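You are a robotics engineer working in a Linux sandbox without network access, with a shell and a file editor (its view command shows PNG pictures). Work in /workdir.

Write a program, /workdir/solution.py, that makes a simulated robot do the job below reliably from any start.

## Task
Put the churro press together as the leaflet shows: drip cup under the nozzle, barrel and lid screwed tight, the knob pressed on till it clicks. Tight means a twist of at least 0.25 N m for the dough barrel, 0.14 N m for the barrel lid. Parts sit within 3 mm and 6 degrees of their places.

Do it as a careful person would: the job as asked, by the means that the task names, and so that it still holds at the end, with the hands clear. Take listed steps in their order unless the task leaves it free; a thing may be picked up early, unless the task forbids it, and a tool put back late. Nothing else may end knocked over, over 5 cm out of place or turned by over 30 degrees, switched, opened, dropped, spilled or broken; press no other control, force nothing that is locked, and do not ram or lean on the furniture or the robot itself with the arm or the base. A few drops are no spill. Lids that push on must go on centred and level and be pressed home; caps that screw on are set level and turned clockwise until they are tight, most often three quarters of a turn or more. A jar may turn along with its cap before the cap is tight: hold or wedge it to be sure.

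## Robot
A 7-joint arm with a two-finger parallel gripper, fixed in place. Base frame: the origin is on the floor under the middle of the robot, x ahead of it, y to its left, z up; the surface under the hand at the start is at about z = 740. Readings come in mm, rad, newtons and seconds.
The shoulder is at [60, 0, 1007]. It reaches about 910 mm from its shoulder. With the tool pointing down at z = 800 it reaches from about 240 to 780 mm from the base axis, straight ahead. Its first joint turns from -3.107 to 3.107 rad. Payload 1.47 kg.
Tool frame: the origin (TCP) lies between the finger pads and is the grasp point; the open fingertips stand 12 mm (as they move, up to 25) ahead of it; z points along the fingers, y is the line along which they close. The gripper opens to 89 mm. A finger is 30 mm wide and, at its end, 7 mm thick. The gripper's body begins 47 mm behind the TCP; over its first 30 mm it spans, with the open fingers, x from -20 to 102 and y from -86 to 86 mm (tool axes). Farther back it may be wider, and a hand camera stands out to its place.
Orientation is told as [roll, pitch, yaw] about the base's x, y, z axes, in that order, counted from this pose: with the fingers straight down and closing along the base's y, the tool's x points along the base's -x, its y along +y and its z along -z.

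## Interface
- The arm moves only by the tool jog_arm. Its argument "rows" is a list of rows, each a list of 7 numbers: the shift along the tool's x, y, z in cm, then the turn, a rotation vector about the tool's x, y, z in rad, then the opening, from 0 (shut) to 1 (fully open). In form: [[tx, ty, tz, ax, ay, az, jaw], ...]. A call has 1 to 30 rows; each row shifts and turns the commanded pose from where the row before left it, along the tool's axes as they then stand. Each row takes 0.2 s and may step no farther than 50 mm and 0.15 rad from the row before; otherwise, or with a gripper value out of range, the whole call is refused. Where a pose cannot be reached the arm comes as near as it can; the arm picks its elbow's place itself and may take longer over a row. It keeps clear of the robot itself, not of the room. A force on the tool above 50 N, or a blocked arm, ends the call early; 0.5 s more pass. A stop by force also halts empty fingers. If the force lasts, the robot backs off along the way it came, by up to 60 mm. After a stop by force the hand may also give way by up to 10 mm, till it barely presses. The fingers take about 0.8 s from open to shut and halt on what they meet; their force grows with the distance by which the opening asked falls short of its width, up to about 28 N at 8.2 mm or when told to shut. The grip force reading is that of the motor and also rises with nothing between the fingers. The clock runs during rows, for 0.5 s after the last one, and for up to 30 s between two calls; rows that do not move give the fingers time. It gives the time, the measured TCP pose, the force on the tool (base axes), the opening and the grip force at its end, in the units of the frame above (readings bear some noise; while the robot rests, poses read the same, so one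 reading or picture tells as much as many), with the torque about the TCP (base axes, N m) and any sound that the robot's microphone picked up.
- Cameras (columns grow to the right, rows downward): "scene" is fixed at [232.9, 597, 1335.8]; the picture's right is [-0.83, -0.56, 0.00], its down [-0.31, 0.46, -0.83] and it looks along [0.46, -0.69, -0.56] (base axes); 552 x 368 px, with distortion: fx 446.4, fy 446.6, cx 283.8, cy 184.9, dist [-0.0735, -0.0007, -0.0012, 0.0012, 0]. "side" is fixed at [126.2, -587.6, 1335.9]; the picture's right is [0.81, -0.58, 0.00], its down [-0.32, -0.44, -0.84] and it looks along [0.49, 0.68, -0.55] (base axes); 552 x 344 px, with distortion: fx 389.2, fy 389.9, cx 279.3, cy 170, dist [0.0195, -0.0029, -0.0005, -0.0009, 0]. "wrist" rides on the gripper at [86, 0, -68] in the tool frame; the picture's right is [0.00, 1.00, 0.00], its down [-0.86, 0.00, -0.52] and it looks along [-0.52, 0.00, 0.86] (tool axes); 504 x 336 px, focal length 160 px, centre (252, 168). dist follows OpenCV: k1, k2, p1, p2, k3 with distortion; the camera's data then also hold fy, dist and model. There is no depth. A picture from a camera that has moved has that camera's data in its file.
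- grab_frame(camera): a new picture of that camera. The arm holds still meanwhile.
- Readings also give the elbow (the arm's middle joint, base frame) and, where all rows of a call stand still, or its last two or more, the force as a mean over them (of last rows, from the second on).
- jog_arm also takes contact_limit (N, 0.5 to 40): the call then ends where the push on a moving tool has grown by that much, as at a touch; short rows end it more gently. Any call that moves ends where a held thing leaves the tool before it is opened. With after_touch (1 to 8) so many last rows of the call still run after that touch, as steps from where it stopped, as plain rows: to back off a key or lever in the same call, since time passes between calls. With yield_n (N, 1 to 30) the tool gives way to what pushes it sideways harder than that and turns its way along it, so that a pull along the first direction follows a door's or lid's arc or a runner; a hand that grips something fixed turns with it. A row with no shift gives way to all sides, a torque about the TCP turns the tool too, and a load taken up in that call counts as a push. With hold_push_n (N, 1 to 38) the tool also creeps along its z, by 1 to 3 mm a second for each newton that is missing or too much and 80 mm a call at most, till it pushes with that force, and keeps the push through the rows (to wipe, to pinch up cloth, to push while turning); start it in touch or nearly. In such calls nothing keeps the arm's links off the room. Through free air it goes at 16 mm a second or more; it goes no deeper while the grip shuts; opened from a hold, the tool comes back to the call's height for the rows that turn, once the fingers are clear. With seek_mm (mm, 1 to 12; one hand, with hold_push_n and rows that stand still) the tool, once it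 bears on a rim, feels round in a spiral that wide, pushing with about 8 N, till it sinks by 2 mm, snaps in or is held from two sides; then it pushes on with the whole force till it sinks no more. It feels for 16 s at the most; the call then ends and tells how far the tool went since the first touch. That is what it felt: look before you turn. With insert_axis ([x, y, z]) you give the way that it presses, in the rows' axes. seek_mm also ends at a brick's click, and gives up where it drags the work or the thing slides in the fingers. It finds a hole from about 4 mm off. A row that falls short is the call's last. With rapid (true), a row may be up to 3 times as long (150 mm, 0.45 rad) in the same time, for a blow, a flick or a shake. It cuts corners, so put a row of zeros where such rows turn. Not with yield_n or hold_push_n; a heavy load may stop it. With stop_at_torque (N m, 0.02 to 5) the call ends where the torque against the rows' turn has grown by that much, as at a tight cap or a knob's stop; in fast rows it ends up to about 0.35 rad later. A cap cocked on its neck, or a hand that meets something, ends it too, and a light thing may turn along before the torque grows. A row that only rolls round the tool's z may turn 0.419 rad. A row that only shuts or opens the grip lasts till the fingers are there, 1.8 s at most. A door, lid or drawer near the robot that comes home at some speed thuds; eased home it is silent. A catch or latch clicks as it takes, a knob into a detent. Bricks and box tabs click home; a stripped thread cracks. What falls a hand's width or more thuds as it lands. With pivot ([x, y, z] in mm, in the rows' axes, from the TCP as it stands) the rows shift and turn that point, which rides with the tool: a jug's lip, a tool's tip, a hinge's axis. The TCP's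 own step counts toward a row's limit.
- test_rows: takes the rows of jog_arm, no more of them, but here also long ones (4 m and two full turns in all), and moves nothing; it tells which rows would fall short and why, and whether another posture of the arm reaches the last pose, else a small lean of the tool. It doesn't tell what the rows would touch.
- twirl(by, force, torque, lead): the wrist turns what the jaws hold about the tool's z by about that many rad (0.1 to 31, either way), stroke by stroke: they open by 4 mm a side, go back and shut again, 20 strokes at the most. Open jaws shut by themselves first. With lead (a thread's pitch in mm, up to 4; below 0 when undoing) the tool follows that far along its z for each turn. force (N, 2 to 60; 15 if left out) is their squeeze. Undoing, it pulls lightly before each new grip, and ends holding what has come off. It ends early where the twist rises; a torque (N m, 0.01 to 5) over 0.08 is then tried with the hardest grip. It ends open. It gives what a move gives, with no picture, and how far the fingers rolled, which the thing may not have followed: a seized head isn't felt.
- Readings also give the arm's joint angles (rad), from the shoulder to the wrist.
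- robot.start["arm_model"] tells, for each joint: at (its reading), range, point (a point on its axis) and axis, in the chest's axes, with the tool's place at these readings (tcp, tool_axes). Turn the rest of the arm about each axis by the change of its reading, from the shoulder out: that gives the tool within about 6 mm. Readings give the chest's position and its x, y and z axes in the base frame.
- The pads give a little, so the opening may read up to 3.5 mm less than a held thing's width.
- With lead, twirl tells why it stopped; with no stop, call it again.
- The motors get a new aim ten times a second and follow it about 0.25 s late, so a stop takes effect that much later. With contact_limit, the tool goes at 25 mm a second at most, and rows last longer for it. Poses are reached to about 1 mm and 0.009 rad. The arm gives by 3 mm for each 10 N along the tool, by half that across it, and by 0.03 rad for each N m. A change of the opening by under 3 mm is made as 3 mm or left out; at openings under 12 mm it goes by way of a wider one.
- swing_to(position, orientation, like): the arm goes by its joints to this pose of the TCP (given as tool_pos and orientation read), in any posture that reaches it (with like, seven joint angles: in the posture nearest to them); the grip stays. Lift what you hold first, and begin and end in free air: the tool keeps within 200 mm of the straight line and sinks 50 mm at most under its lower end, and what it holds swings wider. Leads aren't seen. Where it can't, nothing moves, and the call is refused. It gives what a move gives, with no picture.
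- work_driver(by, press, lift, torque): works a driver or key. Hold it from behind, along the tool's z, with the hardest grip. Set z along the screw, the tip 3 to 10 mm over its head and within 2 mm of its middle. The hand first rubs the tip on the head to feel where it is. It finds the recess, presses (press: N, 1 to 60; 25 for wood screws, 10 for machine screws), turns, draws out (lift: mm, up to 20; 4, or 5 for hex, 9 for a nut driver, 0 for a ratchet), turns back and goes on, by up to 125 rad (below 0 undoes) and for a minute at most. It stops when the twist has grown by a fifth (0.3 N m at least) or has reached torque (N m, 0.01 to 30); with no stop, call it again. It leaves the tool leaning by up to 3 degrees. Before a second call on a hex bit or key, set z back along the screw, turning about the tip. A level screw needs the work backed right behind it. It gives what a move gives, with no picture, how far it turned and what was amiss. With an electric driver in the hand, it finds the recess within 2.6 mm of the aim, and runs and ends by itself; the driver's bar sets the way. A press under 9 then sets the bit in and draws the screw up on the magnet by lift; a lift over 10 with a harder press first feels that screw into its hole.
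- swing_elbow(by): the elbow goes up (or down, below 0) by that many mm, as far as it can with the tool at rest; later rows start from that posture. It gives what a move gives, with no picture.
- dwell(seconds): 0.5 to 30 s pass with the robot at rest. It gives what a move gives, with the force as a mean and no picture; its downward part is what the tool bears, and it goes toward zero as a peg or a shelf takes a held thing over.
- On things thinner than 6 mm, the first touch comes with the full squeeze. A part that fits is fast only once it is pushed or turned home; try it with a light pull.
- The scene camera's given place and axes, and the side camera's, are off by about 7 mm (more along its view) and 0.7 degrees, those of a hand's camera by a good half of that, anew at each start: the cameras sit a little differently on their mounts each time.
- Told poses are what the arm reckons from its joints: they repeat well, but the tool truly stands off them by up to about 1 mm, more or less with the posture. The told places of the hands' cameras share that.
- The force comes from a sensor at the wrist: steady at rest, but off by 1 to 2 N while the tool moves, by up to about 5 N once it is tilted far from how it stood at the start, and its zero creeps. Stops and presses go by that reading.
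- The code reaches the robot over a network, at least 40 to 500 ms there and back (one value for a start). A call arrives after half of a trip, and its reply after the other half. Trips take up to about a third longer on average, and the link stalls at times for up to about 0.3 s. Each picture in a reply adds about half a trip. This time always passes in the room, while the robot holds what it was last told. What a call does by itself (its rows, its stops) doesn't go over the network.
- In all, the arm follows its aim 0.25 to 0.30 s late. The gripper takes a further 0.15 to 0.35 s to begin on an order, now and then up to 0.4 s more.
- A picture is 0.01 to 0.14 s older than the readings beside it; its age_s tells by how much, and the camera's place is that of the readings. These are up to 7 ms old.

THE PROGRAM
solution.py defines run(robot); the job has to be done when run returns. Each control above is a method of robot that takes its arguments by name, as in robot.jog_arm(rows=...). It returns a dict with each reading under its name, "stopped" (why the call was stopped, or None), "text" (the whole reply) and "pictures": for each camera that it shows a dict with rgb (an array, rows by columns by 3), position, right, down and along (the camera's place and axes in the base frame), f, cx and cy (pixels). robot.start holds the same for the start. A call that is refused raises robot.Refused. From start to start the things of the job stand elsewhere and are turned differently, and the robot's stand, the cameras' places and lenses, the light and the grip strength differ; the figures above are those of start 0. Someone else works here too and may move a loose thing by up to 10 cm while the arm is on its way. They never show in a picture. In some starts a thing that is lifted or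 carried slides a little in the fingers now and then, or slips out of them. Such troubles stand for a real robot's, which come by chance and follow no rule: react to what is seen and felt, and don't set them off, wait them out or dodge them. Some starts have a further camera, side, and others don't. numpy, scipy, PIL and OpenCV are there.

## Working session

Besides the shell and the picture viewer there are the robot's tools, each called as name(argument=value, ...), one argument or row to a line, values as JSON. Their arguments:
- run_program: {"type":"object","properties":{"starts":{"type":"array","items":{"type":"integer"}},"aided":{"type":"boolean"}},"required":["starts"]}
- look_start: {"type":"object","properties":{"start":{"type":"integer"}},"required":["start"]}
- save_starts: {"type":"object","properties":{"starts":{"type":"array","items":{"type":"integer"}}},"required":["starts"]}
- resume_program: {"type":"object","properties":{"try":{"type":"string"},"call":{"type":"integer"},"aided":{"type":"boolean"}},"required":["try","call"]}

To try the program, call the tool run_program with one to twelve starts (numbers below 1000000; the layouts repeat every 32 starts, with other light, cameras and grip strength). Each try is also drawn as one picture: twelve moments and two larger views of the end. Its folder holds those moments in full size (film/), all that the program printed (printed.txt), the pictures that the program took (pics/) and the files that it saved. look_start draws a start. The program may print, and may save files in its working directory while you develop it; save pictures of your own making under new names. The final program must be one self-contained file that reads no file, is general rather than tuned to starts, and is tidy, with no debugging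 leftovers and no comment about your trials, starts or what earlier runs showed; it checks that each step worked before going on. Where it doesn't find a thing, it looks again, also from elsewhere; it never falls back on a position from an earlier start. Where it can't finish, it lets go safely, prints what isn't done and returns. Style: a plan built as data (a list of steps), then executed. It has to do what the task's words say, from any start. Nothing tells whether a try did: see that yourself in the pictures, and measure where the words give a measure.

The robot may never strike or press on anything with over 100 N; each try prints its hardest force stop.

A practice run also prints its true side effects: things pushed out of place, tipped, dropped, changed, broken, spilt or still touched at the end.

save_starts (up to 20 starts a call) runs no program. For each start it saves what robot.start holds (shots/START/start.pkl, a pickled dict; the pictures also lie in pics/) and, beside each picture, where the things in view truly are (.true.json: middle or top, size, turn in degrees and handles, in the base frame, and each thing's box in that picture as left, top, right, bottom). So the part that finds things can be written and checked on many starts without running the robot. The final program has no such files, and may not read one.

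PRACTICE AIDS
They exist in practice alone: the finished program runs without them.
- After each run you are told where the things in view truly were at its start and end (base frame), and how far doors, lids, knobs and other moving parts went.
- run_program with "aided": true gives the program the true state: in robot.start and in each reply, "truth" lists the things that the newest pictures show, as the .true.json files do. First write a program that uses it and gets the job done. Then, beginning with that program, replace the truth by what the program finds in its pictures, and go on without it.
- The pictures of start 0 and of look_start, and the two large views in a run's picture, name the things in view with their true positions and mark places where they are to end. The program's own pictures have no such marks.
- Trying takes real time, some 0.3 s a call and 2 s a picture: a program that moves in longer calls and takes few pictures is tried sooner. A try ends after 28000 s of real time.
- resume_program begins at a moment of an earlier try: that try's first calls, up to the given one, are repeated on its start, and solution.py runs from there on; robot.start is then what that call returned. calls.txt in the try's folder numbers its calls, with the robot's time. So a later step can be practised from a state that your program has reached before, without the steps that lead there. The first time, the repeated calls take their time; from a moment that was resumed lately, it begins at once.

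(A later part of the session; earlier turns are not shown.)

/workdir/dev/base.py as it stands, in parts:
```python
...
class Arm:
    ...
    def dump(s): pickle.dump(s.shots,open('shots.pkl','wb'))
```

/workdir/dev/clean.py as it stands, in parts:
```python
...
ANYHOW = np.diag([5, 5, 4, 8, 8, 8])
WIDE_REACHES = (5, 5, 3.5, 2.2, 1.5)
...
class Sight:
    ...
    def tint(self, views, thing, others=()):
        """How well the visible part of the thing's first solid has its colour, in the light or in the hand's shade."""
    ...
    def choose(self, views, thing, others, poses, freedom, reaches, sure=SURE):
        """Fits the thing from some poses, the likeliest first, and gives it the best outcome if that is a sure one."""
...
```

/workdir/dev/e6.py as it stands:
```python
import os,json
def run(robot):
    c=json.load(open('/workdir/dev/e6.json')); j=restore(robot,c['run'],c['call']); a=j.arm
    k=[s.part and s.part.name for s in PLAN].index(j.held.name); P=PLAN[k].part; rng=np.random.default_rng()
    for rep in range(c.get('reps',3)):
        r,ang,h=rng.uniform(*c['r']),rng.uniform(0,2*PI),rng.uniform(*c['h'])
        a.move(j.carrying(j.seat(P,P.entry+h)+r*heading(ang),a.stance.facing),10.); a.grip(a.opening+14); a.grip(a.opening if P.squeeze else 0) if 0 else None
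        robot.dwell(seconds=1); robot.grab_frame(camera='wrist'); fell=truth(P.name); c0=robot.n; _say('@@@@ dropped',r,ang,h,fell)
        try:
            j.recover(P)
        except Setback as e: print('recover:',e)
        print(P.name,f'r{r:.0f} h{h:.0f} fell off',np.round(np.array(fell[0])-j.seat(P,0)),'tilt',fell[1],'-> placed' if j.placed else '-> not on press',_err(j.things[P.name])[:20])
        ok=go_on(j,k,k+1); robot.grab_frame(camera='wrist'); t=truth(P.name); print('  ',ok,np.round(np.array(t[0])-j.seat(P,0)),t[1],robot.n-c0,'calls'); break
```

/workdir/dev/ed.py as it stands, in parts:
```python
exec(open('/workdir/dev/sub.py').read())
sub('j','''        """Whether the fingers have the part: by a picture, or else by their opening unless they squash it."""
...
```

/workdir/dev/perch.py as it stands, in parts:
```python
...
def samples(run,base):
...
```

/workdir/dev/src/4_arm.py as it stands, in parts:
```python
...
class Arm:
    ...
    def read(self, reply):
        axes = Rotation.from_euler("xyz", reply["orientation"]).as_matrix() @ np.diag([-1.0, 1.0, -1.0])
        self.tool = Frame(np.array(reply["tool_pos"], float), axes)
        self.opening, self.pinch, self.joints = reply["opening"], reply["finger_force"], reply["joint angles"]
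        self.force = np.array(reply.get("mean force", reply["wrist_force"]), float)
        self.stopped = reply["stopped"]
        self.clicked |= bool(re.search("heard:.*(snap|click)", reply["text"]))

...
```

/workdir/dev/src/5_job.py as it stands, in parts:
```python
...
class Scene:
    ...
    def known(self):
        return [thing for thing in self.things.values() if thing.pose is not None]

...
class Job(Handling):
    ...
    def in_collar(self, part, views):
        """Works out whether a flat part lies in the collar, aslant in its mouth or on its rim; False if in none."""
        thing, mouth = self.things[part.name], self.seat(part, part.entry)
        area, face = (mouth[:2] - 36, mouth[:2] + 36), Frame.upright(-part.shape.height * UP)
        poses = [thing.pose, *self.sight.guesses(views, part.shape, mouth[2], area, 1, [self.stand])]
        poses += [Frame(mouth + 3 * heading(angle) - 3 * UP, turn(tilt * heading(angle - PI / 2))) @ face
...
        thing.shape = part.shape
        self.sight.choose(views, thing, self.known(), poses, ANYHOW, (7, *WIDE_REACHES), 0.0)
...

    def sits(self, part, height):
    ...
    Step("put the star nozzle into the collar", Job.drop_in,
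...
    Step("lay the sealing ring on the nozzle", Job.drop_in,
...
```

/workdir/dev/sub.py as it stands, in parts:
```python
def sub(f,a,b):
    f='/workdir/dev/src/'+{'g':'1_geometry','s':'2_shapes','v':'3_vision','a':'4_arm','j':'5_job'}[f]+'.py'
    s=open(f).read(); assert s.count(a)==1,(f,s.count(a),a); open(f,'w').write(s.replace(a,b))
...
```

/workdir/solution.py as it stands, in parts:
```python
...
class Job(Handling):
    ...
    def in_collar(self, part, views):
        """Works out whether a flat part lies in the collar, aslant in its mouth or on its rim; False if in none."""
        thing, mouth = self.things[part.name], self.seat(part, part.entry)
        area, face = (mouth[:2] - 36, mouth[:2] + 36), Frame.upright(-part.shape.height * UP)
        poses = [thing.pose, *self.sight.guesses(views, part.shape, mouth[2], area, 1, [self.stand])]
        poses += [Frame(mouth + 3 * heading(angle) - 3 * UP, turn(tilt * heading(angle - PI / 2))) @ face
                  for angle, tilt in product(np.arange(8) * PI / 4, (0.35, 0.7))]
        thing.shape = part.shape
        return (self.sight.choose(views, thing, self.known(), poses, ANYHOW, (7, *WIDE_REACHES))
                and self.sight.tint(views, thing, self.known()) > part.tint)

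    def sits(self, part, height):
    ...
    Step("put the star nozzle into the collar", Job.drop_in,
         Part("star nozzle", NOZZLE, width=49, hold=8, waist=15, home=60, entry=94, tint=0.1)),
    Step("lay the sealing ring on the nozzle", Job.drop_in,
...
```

```bash
cd /workdir; grep -n -A12 "def in_collar" dev/src/5_job.py; cat > /tmp/ed5.py <<'EOF'
exec(open('/workdir/dev/sub.py').read())
sub('j','''PI / 4, (0.35, 0.7))]''','''PI / 4, (0.35, 0.7, 1.05))]''')
sub('j','''        return (self.sight.choose(views, thing, self.known(), poses, ANYHOW, (7, *WIDE_REACHES))
                and self.sight.tint(views, thing, self.known()) > part.tint)
''','''        self.sight.choose(views, thing, self.known(), poses, ANYHOW, (7, *WIDE_REACHES), 0.0)
        return self.sight.tint(views, thing, self.known()) > part.tint
''')
sub('j','entry=94, tint=0.1','entry=94, tint=0.06')
EOF
python /tmp/ed5.py; python - <<'EOF'
import pickle
pickle.dump([(3,'star nozzle',[654.,-21,825],64)],open('/workdir/runs/065_start606/samples.pkl','wb'))
EOF
python dev/perch.py 065_start606 064_start606 063_start606
sed -i 's/ok=go_on(j,k,k+1)/globals().update(TRIES=c.get("tries",3)); ok=go_on(j,k,k+1) if j.placed else None/' dev/e6.py; echo '{"run":"060_start606","call":63,"r":[12,16],"h":[4,8]}' > dev/e6.json; dev/exp.sh dev/e6.py
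```

```text
702:    def in_collar(self, part, views):
703-        """Works out whether a flat part lies in the collar, aslant in its mouth or on its rim; False if in none."""
704-        thing, mouth = self.things[part.name], self.seat(part, part.entry)
705-        area, face = (mouth[:2] - 36, mouth[:2] + 36), Frame.upright(-part.shape.height * UP)
706-        poses = [thing.pose, *self.sight.guesses(views, part.shape, mouth[2], area, 1, [self.stand])]
707-        poses += [Frame(mouth + 3 * heading(angle) - 3 * UP, turn(tilt * heading(angle - PI / 2))) @ face
708-                  for angle, tilt in product(np.arange(8) * PI / 4, (0.35, 0.7))]
709-        thing.shape = part.shape
710-        return (self.sight.choose(views, thing, self.known(), poses, ANYHOW, (7, *WIDE_REACHES))
711-                and self.sight.tint(views, thing, self.known()) > part.tint)
712-
713-    def sits(self, part, height):
714-        """Whether the part was last seen straight on the press's axis, at a height."""
star nozzle [ 1.  9. 85.] 64 | in place 0.11S 0.25 0.23 | perches True 0.42/0.18 gap -13.7 [-1.  -0.2  0.4] 65 2.6s
star nozzle [ 3. -7. 83.] 48 | in place 0.14S 0.29 0.25 | perches True 0.47/0.20 gap -14.3 [-0.9 -1.6 -3.2] 37 1.6s
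star nozzle [ 3. -6. 83.] 48 | in place 0.14S 0.32 0.23 | perches True 0.45/0.21 gap -14.0 [-0.2 -2.3 -3. ] 37 1.4s
star nozzle [ 3. -6. 83.] 48 | in place 0.15S 0.31 0.25 | perches True 0.45/0.21 gap -14.4 [-0.4 -2.3 -3.3] 37 1.4s
star nozzle [ 3. -6. 83.] 49 | in place 0.15S 0.29 0.24 | perches True 0.42/0.21 gap -14.8 [ 0.  -2.1 -2.5] 38 1.4s
star nozzle [ 3. -7. 83.] 48 | in place 0.13S 0.33 0.26 | perches True 0.44/0.20 gap -14.1 [-0.4 -1.2 -3.2] 37 1.4s
star nozzle [ 3. -6. 83.] 49 | in place 0.15S 0.31 0.26 | perches True 0.44/0.21 gap -14.0 [-0.3 -2.1 -3. ] 37 1.4s
star nozzle [ 3. -7. 83.] 48 | in place 0.15S 0.30 0.24 | perches True 0.47/0.21 gap -14.2 [-0.3 -1.2 -3.3] 37 1.6s
sealing ring [ 10. -24.  97.] 0 | in place 0.08S 0.12 0.14 | perches True 0.53/0.53 gap -1.1 [ 0.1  0.1 -0.6] 1 1.9s
sealing ring [  9. -19.  97.] 0 | in place 0.07S 0.13 0.10 | perches True 0.52/0.57 gap -0.4 [-0.7  0.1  0.1] 1 1.9s
sealing ring [  7. -15.  97.] 0 | in place 0.03S 0.11 0.10S | perches True 0.57/0.62 gap -0.8 [-0.3  0.1 -0.3] 2 1.8s
sealing ring [ 3. -7. 93.] 33 | in place 0.20S 0.30 0.24 | perches True 0.29/0.59 gap -13.9 [-0.3 -0.6  0.2] 39 1.8s
sealing ring [ 1. -2. 89.] 20 | in place 0.32S 0.37S 0.30 | perches True 0.59/0.64 gap -12.4 [-0.8 -0.3 -0.4] 18 2.6s
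sealing ring [ 0. -1. 81.] 0 | in place 0.68S 0.63S 0.59S | perches True 0.57/0.71 gap -9.7 [-0.5 -0.4 -0.8] 2 2.6s
```

resume_program(
  try="060_start606",
  call=63,
  aided=true,
)

```text
start 606: the program ran to its end; ended at 167 s after 30 calls; force stops 0; side effects: none; picture: runs/067_start606/film.png
truly, at the start (base frame, mm): press stand middle [636.0, -30.0, 787.0], turned -90.0 degrees; drip cup middle [570.0, -225.0, 753.0], turned -90.0 degrees; star nozzle middle [572.0, 261.0, 753.0], turned -90.0 degrees; sealing ring middle [571.0, 174.0, 755.0], turned -90.0 degrees; plunger middle [691.0, 171.0, 827.0], turned -90.0 degrees; cross handle middle [660.0, -270.0, 753.0], turned -90.0 degrees; dough barrel middle [692.0, 256.0, 799.0], turned -90.0 degrees; barrel lid middle [570.0, -312.0, 753.0], turned -90.0 degrees; top knob middle [727.0, -270.0, 756.0], turned -90.0 degrees; grey parts tray middle [632.0, 216.0, 746.0], turned -90.0 degrees
truly, at the end (base frame, mm): press stand middle [635.0, -30.0, 787.0], turned -90.0 degrees; drip cup middle [653.0, -30.0, 763.0], turned -33.0 degrees; star nozzle middle [649.0, -36.0, 823.0], turned 165.0 degrees; sealing ring middle [571.0, 174.0, 755.0], turned -90.0 degrees; plunger middle [691.0, 171.0, 827.0], turned -90.0 degrees; cross handle middle [660.0, -270.0, 753.0], turned -90.0 degrees; dough barrel middle [692.0, 256.0, 799.0], turned -90.0 degrees; barrel lid middle [570.0, -312.0, 753.0], turned -90.0 degrees; top knob middle [727.0, -270.0, 756.0], turned -90.0 degrees; grey spares tray middle [645.0, -270.0, 746.0], turned -90.0 degrees; grey parts tray middle [632.0, 216.0, 746.0], turned -90.0 degrees; churro press leaflet middle [908.0, -58.0,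 873.0], turned -93.0 degrees
star nozzle r14 h4 fell off [-4. -6. 83.] tilt 47 -> placed err[-0.2 -0.5  0.3] 
   True [-4. -6. 83.] 48 25 calls
calls 30 pics 8 cpu 5
```

```bash
cd /workdir; ls; ls dev; cat runs/067_start606/log.txt | tail -40; wc -l dev/src/*.py; md5sum solution.py dev/final_061.py
```

```text
dev
pics
runs
shots
solution.py
start0
a.png
b.png
base.py
base2.py
both.py
build.sh
c.png
cal.json
cams.pkl
cams.py
cams2.py
clean.py
col.py
cols.py
cup.py
e1.py
e2.py
e3.py
e4.py
e5.py
e6.json
e6.py
e7.py
ed.py
exp.sh
fallen.py
false0.pkl
false1.pkl
final_054.py
final_061.py
g1.py
geo.py
grip.py
harness.py
insp.py
judge.py
lay.py
leaf.png
len.py
lg.sh
lib.py
m0.txt
m1.txt
m2.txt
m_scene.png
m_side.png
m_wrist.png
mock.py
mont.py
mp.py
perch.py
perch2.py
r512.py
r512b.py
reg.py
reg0.pkl
reg1.pkl
reg2.py
reg3.py
res.py
sh.py
slides.py
sm.sh
src
src_028
src_037
src_054
src_060
sub.py
surv.py
t.py
t1.py
t2.py
t3.py
top.py
top2.py
var0.pkl
var1.pkl
== recover star nozzle
#6 PIC 2
     confirm star nozzle FAILED 0.05/0.16 0.05/0.15 0.05/0.14 0.05/0.14 0.09/0.16 0.05/0.16 [646.9 -41.9 838.5] y-3.5 tilt0.2 d[0. 0. 0.] err[-2.1 -5.9 24.5] true[649.0, -36.0, 823.0] y165 tilt47
#7 jog_1  t120.3 [646.6, -42.0, 869.5] [0.0, 0.003, 3.087] F[0.07, 0.38, 0.03] o76.7 g0.0  
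#8 jog_4  t121.7 [647.2, -41.9, 899.5] [0.0, 0.005, 3.087] F[-0.3, 0.6, -0.3] o76.7 g0.1  
== measure_stand 
== inspect star nozzle
#9 jog_2  t122.9 [617.2, -28.4, 876.2] [0.0, 0.002, 3.091] F[0.3, 0.4, -0.3] o88.8 g0.1  
#10 PIC 3
     confirm press ok 0.59/0.67 [652.8 -30.4 740.5] y179.8 tilt0.0 d[ 0.1 -0.2  0.5] err[-0.2 -0.4  0.5] true[635.0, -30.0, 787.0] y-90 tilt0
     confirm star nozzle FAILED 0.19/0.18 [652.8 -30.4 800. ] y-90.1 tilt0.0 d[0. 0. 0.] err[  3.8   5.6 -14. ] true[649.0, -36.0, 823.0] y165 tilt47
#11 jog_12  t126.3 [639.1, -63.0, 875.9] [-0.002, -0.001, -1.991] F[0.6, 0.3, -0.5] o88.8 g0.0  
#12 PIC 4
     confirm press ok 0.56/0.69 [652.7 -30.4 739.7] y180.0 tilt0.0 d[-0.1  0.1 -0.3] err[-0.3 -0.3 -0.3] true[635.0, -30.0, 787.0] y-90 tilt0
     confirm star nozzle ok 0.08/0.20 0.18/0.22 0.37/0.23 0.37/0.24 0.32/0.21 0.22/0.15 [652.5 -31.  817.5] y-90.1 tilt2.3 d[-0.3 -0.6 17.5] err[3.8 5.2 3.5] true[649.0, -36.0, 823.0] y165 tilt47
#13 jog_22  t132.1 [641.4, 2.7, 876.0] [0.002, -0.002, 1.891] F[-0.1, 0.3, -0.2] o88.8 g0.1  
#14 PIC 5
     confirm press ok 0.57/0.64 [652.4 -30.  739.8] y179.9 tilt0.0 d[-0.4  0.4 -0.2] err[-0.6  0.  -0.2] true[635.0, -30.0, 787.0] y-90 tilt0
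     confirm star nozzle ok 0.16/0.17 0.10/0.20 0.39/0.17 0.33/0.20 0.30/0.16 0.22/0.13 [652.4 -31.5 816.9] y-90.0 tilt3.5 d[-0.4 -1.1 16.9] err[3.7 5.  2.9] true[649.0, -36.0, 823.0] y165 tilt47
     in_collar True 0.56/0.18 gap -14.3 [645.4 -42.2 817.2] tilt47.6 err[-0.2 -0.5  0.3] true[649.0, -36.0, 823.0] y165 tilt47
== coax star nozzle
#15 jog_1  t136.9 [641.4, 3.0, 876.1] [0.002, -0.001, 1.892] F[-0.05, 0.47, -0.24] o17.6 g0.1  
#16 jog_3  t138.2 [642.0, 2.8, 949.6] [0.0, -0.001, 1.892] F[-0.1, 0.2, -0.4] o17.6 g0.0  
#17 jog_7  t140.2 [618.9, -84.4, 948.1] [0.0, 0.0, 2.578] F[-0.1, 0.6, -0.1] o17.6 g0.1  
#18 jog_3  t141.4 [618.5, -84.6, 888.6] [0.0, 0.0, 2.585] F[-0.3, 0.4, -0.7] o17.6 g0.2  
#19 jog_15 {'contact_limit': 4.0} t145.1 [618.8, -84.4, 860.7] [0.0, 0.0, 2.585] F[0.0, 0.5, 0.0] o17.6 g0.1  
#20 jog_16 {'contact_limit': 4.0} t148.9 [630.8, -66.3, 861.7] [0.0, 0.0, 2.585] F[-1.3, -1.7, 1.7] o17.3 g0.0  
#21 jog_4  t150.3 [630.6, -65.1, 890.3] [0.0, 0.0, 2.585] F[0.2, 0.7, -0.5] o17.6 g0.1  
#22 jog_2  t151.5 [653.2, -31.0, 888.4] [0.0, 0.0, 2.574] F[0.5, 0.6, -0.6] o17.6 g0.0  
#23 jog_24 {'contact_limit': 3.0} t154.5 [653.7, -30.6, 870.3] [0.0, 0.0, 2.576] F[0.9, 0.9, 0.3] o17.6 g0.0 stopped in row 12: the force on the tool changed by as much as was asked; the commanded pose now lies on the row's line, as far along as the tool got 
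#24 jog_3  t155.7 [652.3, -30.7, 889.6] [0.0, 0.0, 2.585] F[-0.1, 0.4, -0.6] o17.6 g0.1  
#25 jog_15  t159.4 [652.4, -31.5, 889.4] [-0.002, -0.002, -2.136] F[0.0, 0.6, -0.3] o17.6 g0.0  
#26 jog_24 {'contact_limit': 3.0} t162.6 [653.0, -31.1, 870.4] [-0.002, -0.002, -2.136] F[-0.1, 0.3, 0.5] o17.6 g0.1 stopped in row 13: the force on the tool changed by as much as was asked; the commanded pose now lies on the row's line, as far along as the tool got 
#27 jog_3  t163.8 [652.0, -30.3, 888.9] [-0.002, 0.005, -2.128] F[0.1, 0.5, -0.7] o17.6 g0.1  
== inspect star nozzle
#28 jog_10  t166.5 [616.8, -28.6, 876.0] [0.004, 0.007, 3.089] F[0.5, 0.4, 0.0] o88.8 g0.1  
#29 PIC 6
     confirm press ok 0.58/0.67 [652.8 -30.3 740.3] y179.9 tilt0.0 d[-0.   0.1  0.3] err[-0.2 -0.2  0.3] true[635.0, -30.0, 787.0] y-90 tilt0
     confirm star nozzle ok 0.35/0.17 [651.4 -29.5 801.5] y-4.3 tilt0.5 d[-1.4  0.7  1.5] err[  2.3   6.5 -12.5] true[649.0, -36.0, 823.0] y165 tilt48
#30 PIC 7
  268 dev/src/1_geometry.py
  135 dev/src/2_shapes.py
  303 dev/src/3_vision.py
  190 dev/src/4_arm.py
 1011 dev/src/5_job.py
 1907 total
894622935862a5a0cb5037a103ab8cfd  solution.py
94d1e3e8440108ace6889d0b7947253a  dev/final_061.py
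```

```bash
cd /workdir; cat dev/src/5_job.py
```

```text
# ------------------------------------------------------------------ what is where

@dataclass(frozen=True)
class Part:
    """A part of the press."""
    name: str
    shape: Shape
    width: float            # where it is gripped
    hold: float             # height of the fingertips over its underside
    waist: float            # height over its underside at which it is gripped when it has fallen over
    home: float             # height of its underside over the table, in the finished press
    entry: float            # the same, where it begins to meet what it goes into or over
    guide: str = "stand"    # the thing that it is lined up with
    play: float = 2.0       # how far short of its place it may be let go
    squeeze: float = 0.0    # the opening asked for when gripping
    torque: float = 0.0     # N m, for a part that is screwed on
    fitted: Shape = None    # how it looks in the press, if some of it is hidden there
    tint: float = 0.0       # for a flat part that falls into the collar: the least of its colour that shows there


WORK_AREA = ((380, -560), (860, 560))
ALOFT = Stance(np.array([470.0, 0.0, 1150.0]), 0.0)
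MOUNT_DOUBT = np.diag([2, 2, 2, 1, 1, 0.5])


def top_of(things):
    return max(thing.skin()[:, 2].max() for thing in things)


class Scene:
    """What is known of the things on the table, and how the hand gets about among them to look."""

    def __init__(self, robot, parts):
        self.arm, self.sight = Arm(robot), Sight()
        self.stand = Thing("stand", STAND)
        self.things = {part.name: Thing(part.name, part.shape) for part in parts} | {"stand": self.stand}
        self.trays, self.leaflet = [], None
        self.background = []    # the first views of the table, with the loose things painted out
        self.doubted = set()    # the things that may have fallen and were not yet seen from close by
        self.barred = []        # the places where such a thing seemed to be, but wasn't
        self.measured = False   # whether the stand was measured from close by since it last moved
        self.mounted = []       # the things that were seen in their places on the stand
        self.placed = None      # the thing that was put there last, till it is seen in its place
        self.held = None        # the thing in the fingers...
        self.grip = None        # ...and its pose in the tool frame
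        self.misread = None     # by how much the pictures show it too high

    def known(self):
        return [thing for thing in self.things.values() if thing.pose is not None]

    def obstacles(self):
        return self.known() + self.trays + [self.leaflet] * bool(self.leaflet)

    def press(self):
        """The stand and all that is on it."""
        return [self.stand, *self.mounted] + [self.placed] * bool(self.placed)

    def loose(self):
        return [thing for thing in self.things.values() if thing not in (self.held, *self.press())]

    def floor(self, places):
        """The height of the table at some places, or of the tray's floor or the stand's plate that lies there."""
        heights = np.full(np.shape(places)[:-1], TABLE)
        for base, height in [(tray, TRAY_FLOOR) for tray in self.trays] + [(self.stand, STAND.solids[0].top)]:
            (low, high), spot = base.shape.solids[0].spans[:, :2], base.pose.local(places)[..., :2]
            heights = np.where(((spot > low) & (spot < high)).all(-1), TABLE + height, heights)
        return heights

    def gap_under(self, thing):
        """How far a thing hovers over all that could bear it; below 0 if it is sunk into something."""
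        skin = thing.skin()
        gaps = [other.distance(skin).min() for other in self.obstacles() if other.name != thing.name]
        sunk = (skin[:, 2] - self.floor(skin)).min()
        return min(*gaps, sunk if sunk > -3 else np.quantile(skin[:, 2] - self.floor(skin), 0.1))

    # ---- keeping clear

    def outline(self, opening):
        """Points all over the hand, in the tool frame."""
        return np.vstack([solid.skin() for solid in (*HAND_BODY, *fingers(opening))])

    def clearance(self, stances, opening, ignore=()):
        """For each stance, how near the arm, the hand and what it holds come to anything else."""
        points = self.outline(opening)
        if self.held:
            points = np.vstack([points, self.grip(self.held.shape.skin())])
        cloud = np.stack([np.vstack([stance.frame(points), stance.arm_line()]) for stance in stances])
        gaps = np.full(cloud.shape[:2], 100.0)
        margin = np.where(np.arange(cloud.shape[1]) < len(points), 0, ARM_RADIUS)
        for thing in self.obstacles():
            if thing is not self.held and thing not in ignore:
                skin, reach = thing.skin(), 40 + margin[:, None]
                near = ((cloud > skin.min(0) - reach) & (cloud < skin.max(0) + reach)).all(-1)
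                gaps[near] = np.minimum(gaps[near], thing.distance(cloud[near]))
        return (gaps - margin).min(1).clip(max=40)

    def first_clear(self, stances, opening):
        """The first of some stances that can be reached and leaves good room."""
        for stance in stances:
            if stance.reachable() and self.clearance([stance], opening)[0] > 12:
                return stance
        raise Setback("there is no room for the hand")

    def roomiest(self, options, opening, ignore=(), facing=0.0, least=1.0):
        """Of lists of stances, a reachable one that leaves most room, leaning little and facing outward if it can."""
        rated = []
        for stances in options:
            if all(stance.reachable() for stance in stances):
                room, first = self.clearance(stances, opening, ignore).min(), stances[0]
                awkward = 3 * abs(first.facing - azimuth(first.p) - facing) + 30 * abs(first.lean)
                rated.append((min(room, 22) - awkward - 50 * (room < least), room, stances))
        _, room, stances = max(rated, key=lambda entry: entry[0], default=(0, 0, None))
        if room < least:
            raise Setback("there is no room for the hand")
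        return stances

    def routes(self, start, goal):
        """Ways from one stance to another, as lists of corners, the simplest first."""
        safe = TABLE
        if not self.held and length((goal.p - start.p)[:2]) > 70:
            # Things may have been moved, so the empty hand keeps above all of them.
            safe = max(TABLE + PLUNGER.height, *(top_of([thing]) for thing in self.known()), TABLE) + 40
        if min(start.p[2], goal.p[2]) > safe - 5:
            yield [goal]
        lowest = max(start.p[2], goal.p[2], safe)
        heights = np.arange(lowest, max(lowest + 1, 1150), 25)
        for out, back, height, inward in product((0, 70), (0, 70), heights, (0, 80)):
            ends = [self.away_from_press(start, out), self.away_from_press(goal, back)]
            over = [end.moved((height - end.p[2]) * UP).drawn_in() for end in ends]
            middle = over[0].toward(over[1], 0.5)
            yield [ends[0], over[0], *[middle.moved(-inward * heading(azimuth(middle.p)))] * bool(inward),
                   over[1], *ends[1:] * bool(back), goal]

    def away_from_press(self, stance, by):
        if self.stand.pose is None:
            return stance
        outward = (stance.p - self.stand.pose.p) * (1, 1, 0)
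        return stance.moved(by * outward / max(length(outward), 1))

    def travel(self, goal, opening=None):
        """Goes to a stance, putting the arm's posture right first if need be."""
        self.straighten_arm()
        self.go(goal, opening)

    def straighten_arm(self):
        """Unwinds the arm, if it is wound up, with the hand high over everything."""
        if not self.arm.wound_up():
            return
        for _ in range(4):
            with suppress(Setback):
                self.go(self.arm.stance.moved((ALOFT.p[2] - self.arm.tool.p[2]) * UP).drawn_in())
            if "left the tool" in (self.arm.stopped or ""):
                raise Setback(f"the arm was stopped: {self.arm.stopped}")
            if self.arm.tool.p[2] > ALOFT.p[2] - 40:
                return self.arm.unwind(ALOFT)

    def go(self, goal, opening=None):
        """Goes to a stance by the lowest way that keeps clear of everything."""
        start = self.arm.stance
        widest = max(self.arm.opening, opening or 0)
        ends = self.clearance([start, goal], widest)
        if ends[1] < 0:
            raise Setback("there is no room for the hand")
        wanted = min(18, *ends) - 2
        room, route = -np.inf, None
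        for corners in self.routes(start, goal):
            path = [stance for a, b in zip([start] + corners, corners) for stance in a.path(b, 14)]
            if min(stance.slack() for stance in path) > min(4, start.slack() - 1):
                gap = self.clearance(path, widest).min()
                if gap > room + 1 or gap >= wanted:
                    room, route = gap, corners
                if gap >= wanted:
                    break
        if room < min(wanted, 4):
            raise Setback("there is no clear way")
        for corner in route:
            if corner is goal and opening:
                self.arm.jaw = opening
            if corner is goal or len(self.arm.stance.path(corner, 3)) > 1:
                self.arm.move(corner, 30.0 if self.held else 45.0)

    def rise(self, by):
        self.arm.move(self.arm.stance.moved(by * UP).drawn_in(), 12.0)

    # ---- looking

    def look(self):
        view = self.arm.look()
        if self.held:
            self.held.pose = view.tool @ self.grip
        return view

    def overview(self, x=570.0):
        """Three pictures that cover the table."""
        views = []
        for y in sorted((-190.0, 0.0, 190.0), reverse=self.arm.tool.p[1] > 0):
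            self.travel(self.first_clear([Stance(np.array([x, y, z]), 0.0, 0.34) for z in (985, 1050)], WIDE), WIDE)
            view = self.look()
            view.earlier = next((first for first in self.background if length(first.told.p - view.told.p) < 6), None)
            views.append(view)
        return views

    def find_trays(self, views):
        self.trays = [Thing("tray", TRAY, pose) for pose in self.sight.guesses(views, TRAY, TABLE, WORK_AREA, 2)]
        self.sight.fit(views, {tray: ON_LEVEL for tray in self.trays}, reaches=WIDE_REACHES)
        self.sight.balance(views, self.trays)

    def find(self, things, views=None):
        """Searches the whole table for things, looking again from elsewhere while any is missing.

        They are expected upright in the given views, and anyhow in new ones. Those that plainly stand
        upright are taken first, so that no other is mistaken for them.
        """
        for x in (570.0, 480.0, 620.0):
            fallen, views = not views, views or self.overview(x)
            self.find_trays(views)
            for thing in things:
                thing.pose = None
            self.doubted |= set(things if fallen else ())
            for terms in ((False, PLAIN), (fallen, LIKELY if fallen else SURE)):
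                things = [thing for thing in things
                          if not self.sight.search(views, thing, self.known(), WORK_AREA, *terms, self.barred)]
            if not things:
                return
            views = None
        self.barred = []

    def examine(self, thing):
        """Looks at a loose thing from three sides to tell how it lies; forgets its place if it isn't there."""
        middle, top, views = thing.middle, top_of([thing]), []
        lowest = 55 + length((thing.skin() - middle)[:, :2]).max()
        for side in (-1.3, 0, 1.3):
            facings = azimuth(middle) + side + np.array([0, -0.6, 0.6])
            stances = [Stance(np.r_[middle[:2], top + lowest + lift] - back * heading(facing), facing).drawn_in()
                       for lift, back, facing in product((0, 60, 140, 220), (25, -25), facings)]
            self.travel(self.first_clear(stances, WIDE), WIDE)
            views.append(self.look())
        self.doubted.discard(thing)
        if not self.sight.study(views, thing, self.known(), self.gap_under):
            thing.pose, self.barred = None, self.barred + [middle]

    def refresh(self, view):
        """Checks on the loose things in a view; searches for those that are no longer where they were."""
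        lost = [thing for thing in self.loose() if thing.pose is not None and self.in_plain_view(view, thing)
                and not self.sight.confirm([view], thing, self.known(), sure=LIKELY)]
        if lost:
            self.find(lost)

    def in_plain_view(self, view, thing):
        points = thing.pose(thing.shape.solids[0].face())
        near = length(thing.pose.p - view.told.p) < 360
        return near and self.sight.visible(view, thing, points, self.known()).mean() > 0.7

    def ground(self, view, thing):
        """One picture tells height poorly, so a thing seen at about the height of its support is set right on it."""
        bottom = thing.skin()[:, 2].min()
        gap = min((self.floor(thing.middle) - bottom, TABLE + thing.shape.rest - bottom), key=abs)
        if abs(gap) < 3:
            thing.pose = Frame(thing.pose.p + gap * UP, thing.pose.R)
            self.sight.fit([view], {thing: ON_LEVEL}, self.known())

    def track_press(self, views, close=False):
        """Checks that the stand is where it was, as one body with its parts; only close views refine its pose."""
        before, solids = self.stand.pose, STAND.solids
        for thing in self.mounted:
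            seat = before.inverse() @ thing.pose
            solids += tuple(Mapped(solid, seat.R, seat.p) for solid in thing.shape.solids)
        body = Thing("press", replace(STAND, solids=solids, shiny=True), before)
        others = [thing for thing in self.known() if thing not in (self.stand, *self.mounted)]
        nearby = before.p[:2] - 130, before.p[:2] + 130
        if not (self.sight.confirm(views, body, others) or self.sight.search(views, body, others, nearby)):
            if self.sight.support(views, body, others) > 0.11 and self.measured:
                return
            self.measured = False
            raise Setback("the stand is not where it was")
        moved = length((body.pose.p - before.p)[:2]) > 9 or abs(wrap(body.pose.yaw - before.yaw)) > 0.07
        if moved or close:
            self.shift_press(Frame.upright((*body.pose.p[:2], TABLE), body.pose.yaw))
        if moved:
            self.measured = False
            raise Setback("the stand has moved")

    def shift_press(self, pose):
        change = pose @ self.stand.pose.inverse()
        for thing in self.press():
            thing.pose = change @ thing.pose


# ------------------------------------------------------------------ picking up and putting down

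LEANS = (0.0, 0.12, 0.24, 0.36, 0.5)
ANY_LEAN = (-0.5, -0.25, 0.0, 0.25, 0.5, 0.7)


class Cramped(Setback):
    """A part lies where the hand can't take it as it should."""
< truncated lines 299-703 >
...s out whether a flat part lies in the collar, aslant in its mouth or on its rim; False if in none."""
        thing, mouth = self.things[part.name], self.seat(part, part.entry)
        area, face = (mouth[:2] - 36, mouth[:2] + 36), Frame.upright(-part.shape.height * UP)
        poses = [thing.pose, *self.sight.guesses(views, part.shape, mouth[2], area, 1, [self.stand])]
        poses += [Frame(mouth + 3 * heading(angle) - 3 * UP, turn(tilt * heading(angle - PI / 2))) @ face
                  for angle, tilt in product(np.arange(8) * PI / 4, (0.35, 0.7, 1.05))]
        thing.shape = part.shape
        self.sight.choose(views, thing, self.known(), poses, ANYHOW, (7, *WIDE_REACHES), 0.0)
        return self.sight.tint(views, thing, self.known()) > part.tint

    def sits(self, part, height):
        """Whether the part was last seen straight on the press's axis, at a height."""
        pose = self.things[part.name].pose
        miss = pose.p - self.seat(part, height)
        askew = abs(wrap(pose.yaw - self.stand.pose.yaw - PI / 2, PI)) if part.shape.period else 0
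        return length(miss[:2]) < 4 and -4.5 < miss[2] < 2.8 and max(pose.tilt, askew) < 0.08

    def check(self, part):
        if not self.inspect(part):
            raise Setback(f"the {part.name} is not in its place")
        self.mounted, self.placed = self.mounted + [self.placed], None

    def take_off(self, part):
        """Treats a part that sits amiss on the press as a loose one, to be picked up again."""
        self.things[part.name].shape, self.placed = part.shape, None

    def recover(self, part):
        """After a setback: gets the hand clear and finds out where the stand and the part are now."""
        thing = self.things[part.name] if part else None
        dropped = self.held and not self.still_held(part)
        if dropped:
            self.held = None
        if not self.held:
            self.arm.grip(self.arm.opening + 14)
        self.straighten_arm()
        self.rise(30)
        if self.stand.pose is None:
            return
        near = dropped and length((thing.pose.p - self.stand.pose.p)[:2]) < 130
        if dropped:
            thing.pose = None
        self.doubted |= {other for other in self.loose() if other.fallen}
        self.measure_stand()
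        if near or self.placed:
            self.inspect(part)
        if self.held and not (self.measure_grip(self.look()) and self.carrying(self.seat(part), 0.0).lean ** 2 < 0.4):
            self.put_down(self.arm.stance.lean)

    # ---- the cup

    def cup_way(self, part, side, leans):
        """Stances to set the cup down on the plate, then to push it in; side 1 has the camera toward the collar."""
        stand = self.stand.pose
        facing = azimuth(stand.p) + wrap(stand.yaw + PI * (side > 0) - azimuth(stand.p))
        tips = stand((60, 0, part.home + part.hold + 15 * leans[0]))
        way = [Stance.putting((0, 0, fingertip(part.width)), tips, facing, leans[0])]
        for away, lean in zip((95, 58, 25.5), leans[1:]):
            way.append(Stance.putting((15 * side, 0, fingertip(20)), stand((away, 0, part.home + 12)), facing, lean))
        return way

    def cup_style(self, part):
        """The one of CUP_STYLES that leaves the hand most room; None if none will do."""
        cup, rated = self.things[part.name], []
        for style in CUP_STYLES:
            way = self.cup_way(part, *style)
            if all(stance.reachable() for stance in way):
                tight = min(*self.clearance(way[:1], part.width + 12, [cup]), *self.clearance(way[1:], 20, [cup]))
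                room = self.clearance(way, part.width + 12, [self.stand, cup]).min()
                if tight > 2.5 and room > 7:
                    rated.append((tight + min(room, 20), style))
        return max(rated, default=(0, None))[1]

    def workable(self, part):
        """Whether the arm gets at the top of the press and at the cup's way in."""
        top = self.stand.pose.p + 295 * UP
        return Stance(top, azimuth(top)).reachable() and self.cup_style(part) is not None

    def shortest_slide(self, part):
        """The least shift of the stand, clear of other things, after which it is workable."""
        stand, origin = self.stand, self.stand.pose
        obstacles = [thing for thing in self.obstacles() if thing is not stand]
        skin = origin(STAND.skin())
        gap = min(8, *(thing.distance(skin).min() for thing in obstacles)) - 1
        try:
            for way, angle in product(np.arange(15, 200, 5), sorted(np.arange(-7, 9) * PI / 8, key=abs)):
                shift = -way * heading(azimuth(origin.p) + angle)
                swept = skin + np.linspace(0, 1, 6)[:, None, None] * shift
                stand.pose = Frame(origin.p + shift * (1 - 6 / way), origin.R)
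                if min(thing.distance(swept).min() for thing in obstacles) >= gap and self.workable(part):
                    return shift
            raise Setback("there is no place for the stand within reach")
        finally:
            stand.pose = origin

    def make_room(self, part):
        """Slides the stand by its collar, as little as will do, if the arm can't do the work where it stands."""
        if self.workable(part):
            return
        if self.held:
            self.put_down(self.arm.stance.lean)
        shift, origin = self.shortest_slide(part), self.stand.pose
        grasps = [Stance(origin(88 * UP), origin.yaw + PI / 2 + PI * turns) for turns in range(-2, 2)]
        grasp, hover = self.roomiest([[grasp, grasp.moved(35 * UP)] for grasp in grasps], WIDE, [self.stand])
        self.travel(hover, WIDE)
        self.track_press([self.look()])
        self.measured = False
        if self.arm.feel(grasp.p - self.arm.tool.p, 4.0, 5.0):
            raise Setback("the fingers met something over the collar")
        self.arm.grip(0)
        if abs(self.arm.opening - 2 * STAND.solids[1].radius) > 3:
            raise Setback("the fingers did not close on the collar")
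        self.arm.move(self.arm.stance.moved(shift + 1.5 * UP), 3.0)
        self.arm.grip(WIDE)
        self.shift_press(Frame(origin.p + shift, origin.R))
        self.rise(45)
        self.measure_stand()
        if not self.workable(part):
            raise Setback("the stand is still out of reach")

    def set_on_plate(self, part, way):
        """Fetches the cup and sets it down in front of the rails."""
        self.take_off(part)
        if not self.held:
            self.pick(part, [way[0].lean])
        for height in (STAND.height + 10, part.home + 22):
            self.travel(self.carrying(self.stand.pose((74, 0, height)), way[0].facing))
            self.look_at_work()
        self.arm.move(self.carrying(self.stand.pose((60, 0, part.home + 5)), way[0].facing), 8.0)
        self.arm.feel(-5.5 * UP, 1.2)
        self.release(part, 12)
        self.arm.move(way[1], 8.0)

    def push_cup(self, way, beyond):
        """Pushes the cup along the rails with the fingertips, so far beyond the end of its way."""
        front, tips = self.stand.pose.R[:, 0], (0, 0, fingertip(20))
        self.arm.grip(20)
        self.travel(way[1])
        try:
            self.arm.move(way[2], 5.0)
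            self.arm.move(way[2].toward(way[3], 0.7), 4.0)
            self.arm.settle(way[3].moved(6 * front), tips)
            self.arm.feel(way[3].frame(tips) - beyond * front - self.arm.tool(tips), 1.0, 3.0)
        finally:
            self.arm.move(way[2], 10.0)

    def slide_in(self, part):
        """Slides the cup under the collar; it can't be pulled back from there, so it is eased up to its place."""
        self.make_room(part)
        cup, way, beyond = self.things[part.name], self.cup_way(part, *self.cup_style(part)), 0.8
        if not (self.placed and abs(self.stand.pose.local(cup.pose.p)[1]) < 6):
            self.set_on_plate(part, way)
        for _ in range(3):
            self.push_cup(way, beyond)
            self.inspect(part)
            short = self.stand.pose.local(cup.pose.p)[0] if self.placed else 0
            if short < 1.6:
                break
            beyond += min(short - 0.7, 2.5)
        self.check(part)

    # ---- the parts on the press's axis

    def drop_in(self, part):
        """Lets a flat part go in the mouth of the collar, with the fingertips just over the rim."""
        if not self.placed:
            self.present(part)
            tips = self.arm.tool((0, 0, fingertip(self.arm.opening)))[2] - 15 * abs(self.arm.stance.lean)
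            self.arm.feel((COLLAR_TOP + 0.7 - tips) * UP, 1.2)
            self.release(part, part.width + 9 - self.arm.opening)
            self.rise(20)
        elif not self.sits(part, part.home):
            self.coax(part)
        self.check(part)

    def coax(self, part):
        """Nudges a flat part that hangs on the collar's rim into the mouth, then taps it down."""
        axis, off = self.seat(part, 0), (self.placed.pose.p - self.seat(part)) * (1, 1, 0)
        facing = azimuth(axis) + wrap(np.arctan2(off[1], off[0]) + PI / 2 - azimuth(axis), PI)
        over = Stance.putting((0, 0, fingertip(18)), axis + (STAND.height + 30) * UP, facing)
        self.arm.grip(18)
        if length(off) > 3:
            outward = off / length(off)
            self.travel(over.moved((length(off) + 50) * outward))
            self.arm.feel(-29 * UP, 2.0)
            self.arm.feel(-(length(off) + 9) * outward, 1.5)
            self.rise(29)
        for quarter in (0, -np.sign(facing - azimuth(axis)) * PI / 2):
            self.travel(replace(over, facing=facing + quarter))
            self.arm.feel((part.home + part.shape.height - STAND.height - 30) * UP, 2.0, 3.0)
            self.arm.move(replace(over, facing=facing + quarter), 10.0)

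    def lower_in(self, part):
        """Lowers a part all the way to its place and lets go."""
        if not (self.placed and self.sits(part, part.home)):
            self.take_off(part)
            self.present(part)
            self.insert(part, part.home)
            self.release(part, 18)
            self.rise_clear()
        self.check(part)

    def screw_on(self, part):
        """Sets a part level on its thread and turns it till it is tight."""
        if not (self.placed and any(self.sits(part, part.home + up) for up in np.linspace(0, THREAD_DEPTH, 3))):
            self.take_off(part)
            self.present(part)
            self.insert(part, part.home + THREAD_DEPTH)
            self.release(part, 12)
            tips = self.seat(part, self.placed.pose.p[2] - TABLE + max(part.hold, 8))
            level = Stance.putting((0, 0, fingertip(part.width)), tips, self.arm.stance.facing)
        else:
            tips = self.seat(part, self.placed.pose.p[2] - TABLE + max(part.hold, 8))
            level = Stance.putting((0, 0, fingertip(part.width)), tips, azimuth(tips))
            self.travel(level.moved(55 * UP).drawn_in(), part.width + 14)
        self.arm.move(level, 5.0)
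        self.arm.settle(level)
        tight = self.arm.tighten(part.torque, THREAD_PITCH)
        self.rise_clear()
        if not tight:
            raise Setback(f"the {part.name} did not come tight")
        self.check(part)

    def snap_on(self, part):
        """Sets the knob on the rod and presses it with the shut fingers till it clicks."""
        if not (self.placed and self.sits(part, part.home + 1)):
            self.take_off(part)
            self.present(part)
            self.arm.clicked = False
            self.insert(part, part.home + 2)
            self.release(part, 16)
            self.rise_clear()
        if not self.arm.clicked:
            top = self.seat(part, part.home + 2 + part.shape.height)
            stance = Stance.putting((0, 0, fingertip(0)), top + 6 * UP, azimuth(top))
            self.arm.grip(0)
            self.travel(stance)
            self.arm.settle(stance)
            if self.arm.feel(-13 * UP, 1.2) and self.arm.tool.p[2] < stance.p[2] - 2.5:
                self.arm.press_till_click(48)
            self.arm.move(stance.moved(6 * UP), 6.0)
        if not self.arm.clicked:
            raise Setback(f"the {part.name} did not click")
        self.check(part)

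    def withdraw(self):
        """Puts down what the hand still holds and takes it well away from the press."""
        if self.held:
            self.put_down(self.arm.stance.lean)
        self.travel(Stance(np.array([480.0, 0.0, 1060.0]), 0.0), WIDE)


# ------------------------------------------------------------------ the plan

@dataclass(frozen=True)
class Step:
    what: str
    skill: object
    part: Part = None


TRIES = 6
PLAN = [
    Step("find the parts", Job.survey),
    Step("measure the stand", Job.measure_stand),
    Step("slide the drip cup under the collar", Job.slide_in,
         Part("drip cup", CUP, width=56, hold=2.5, waist=11, home=14, entry=14, fitted=SHADED_CUP)),
    Step("put the star nozzle into the collar", Job.drop_in,
         Part("star nozzle", NOZZLE, width=49, hold=8, waist=15, home=60, entry=94, tint=0.06)),
    Step("lay the sealing ring on the nozzle", Job.drop_in,
         Part("sealing ring", RING, width=49, hold=-0.7, waist=3, home=78, entry=94, squeeze=37.5, tint=0.3,
              fitted=SUNK_RING)),
    Step("screw the dough barrel tight", Job.screw_on,
         Part("dough barrel", BARREL, width=49, hold=78, waist=55, home=84, entry=94, torque=0.35)),
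    Step("put the plunger into the barrel", Job.lower_in,
         Part("plunger", PLUNGER, width=10, hold=118, waist=62, home=84, entry=194, guide="dough barrel", play=9,
              fitted=ROD)),
    Step("screw the barrel lid tight", Job.screw_on,
         Part("barrel lid", LID, width=58, hold=2.5, waist=9.5, home=183.5, entry=250, guide="dough barrel",
              torque=0.2)),
    Step("put the cross handle on the rod", Job.lower_in,
         Part("cross handle", HANDLE, width=22, hold=2.5, waist=9, home=224, entry=250, guide="barrel lid", play=8)),
    Step("press the top knob on till it clicks", Job.snap_on,
         Part("top knob", KNOB, width=26, hold=3, waist=15, home=242, entry=250, guide="cross handle")),
]


def carry_out(job, step, troubles):
    """Does a step, sorting things out and beginning it again after a setback; True once it has worked."""
    for attempt in range(TRIES):
        try:
            if attempt:
                job.recover(step.part)
            step.skill(job, *[step.part] * bool(step.part))
            return True
        except troubles as trouble:
            print(f"While trying to {step.what}: {trouble}")
    return False


def run(robot):
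    job, troubles = Job(robot, [step.part for step in PLAN if step.part]), (Setback, robot.Refused)
    for number, step in enumerate(PLAN):
        if not carry_out(job, step, troubles):
            print("Not done: " + "; ".join(left.what for left in PLAN[number:]))
            break
    try:
        job.withdraw()
    except troubles as trouble:
        print(f"While taking the hand away: {trouble}")
```

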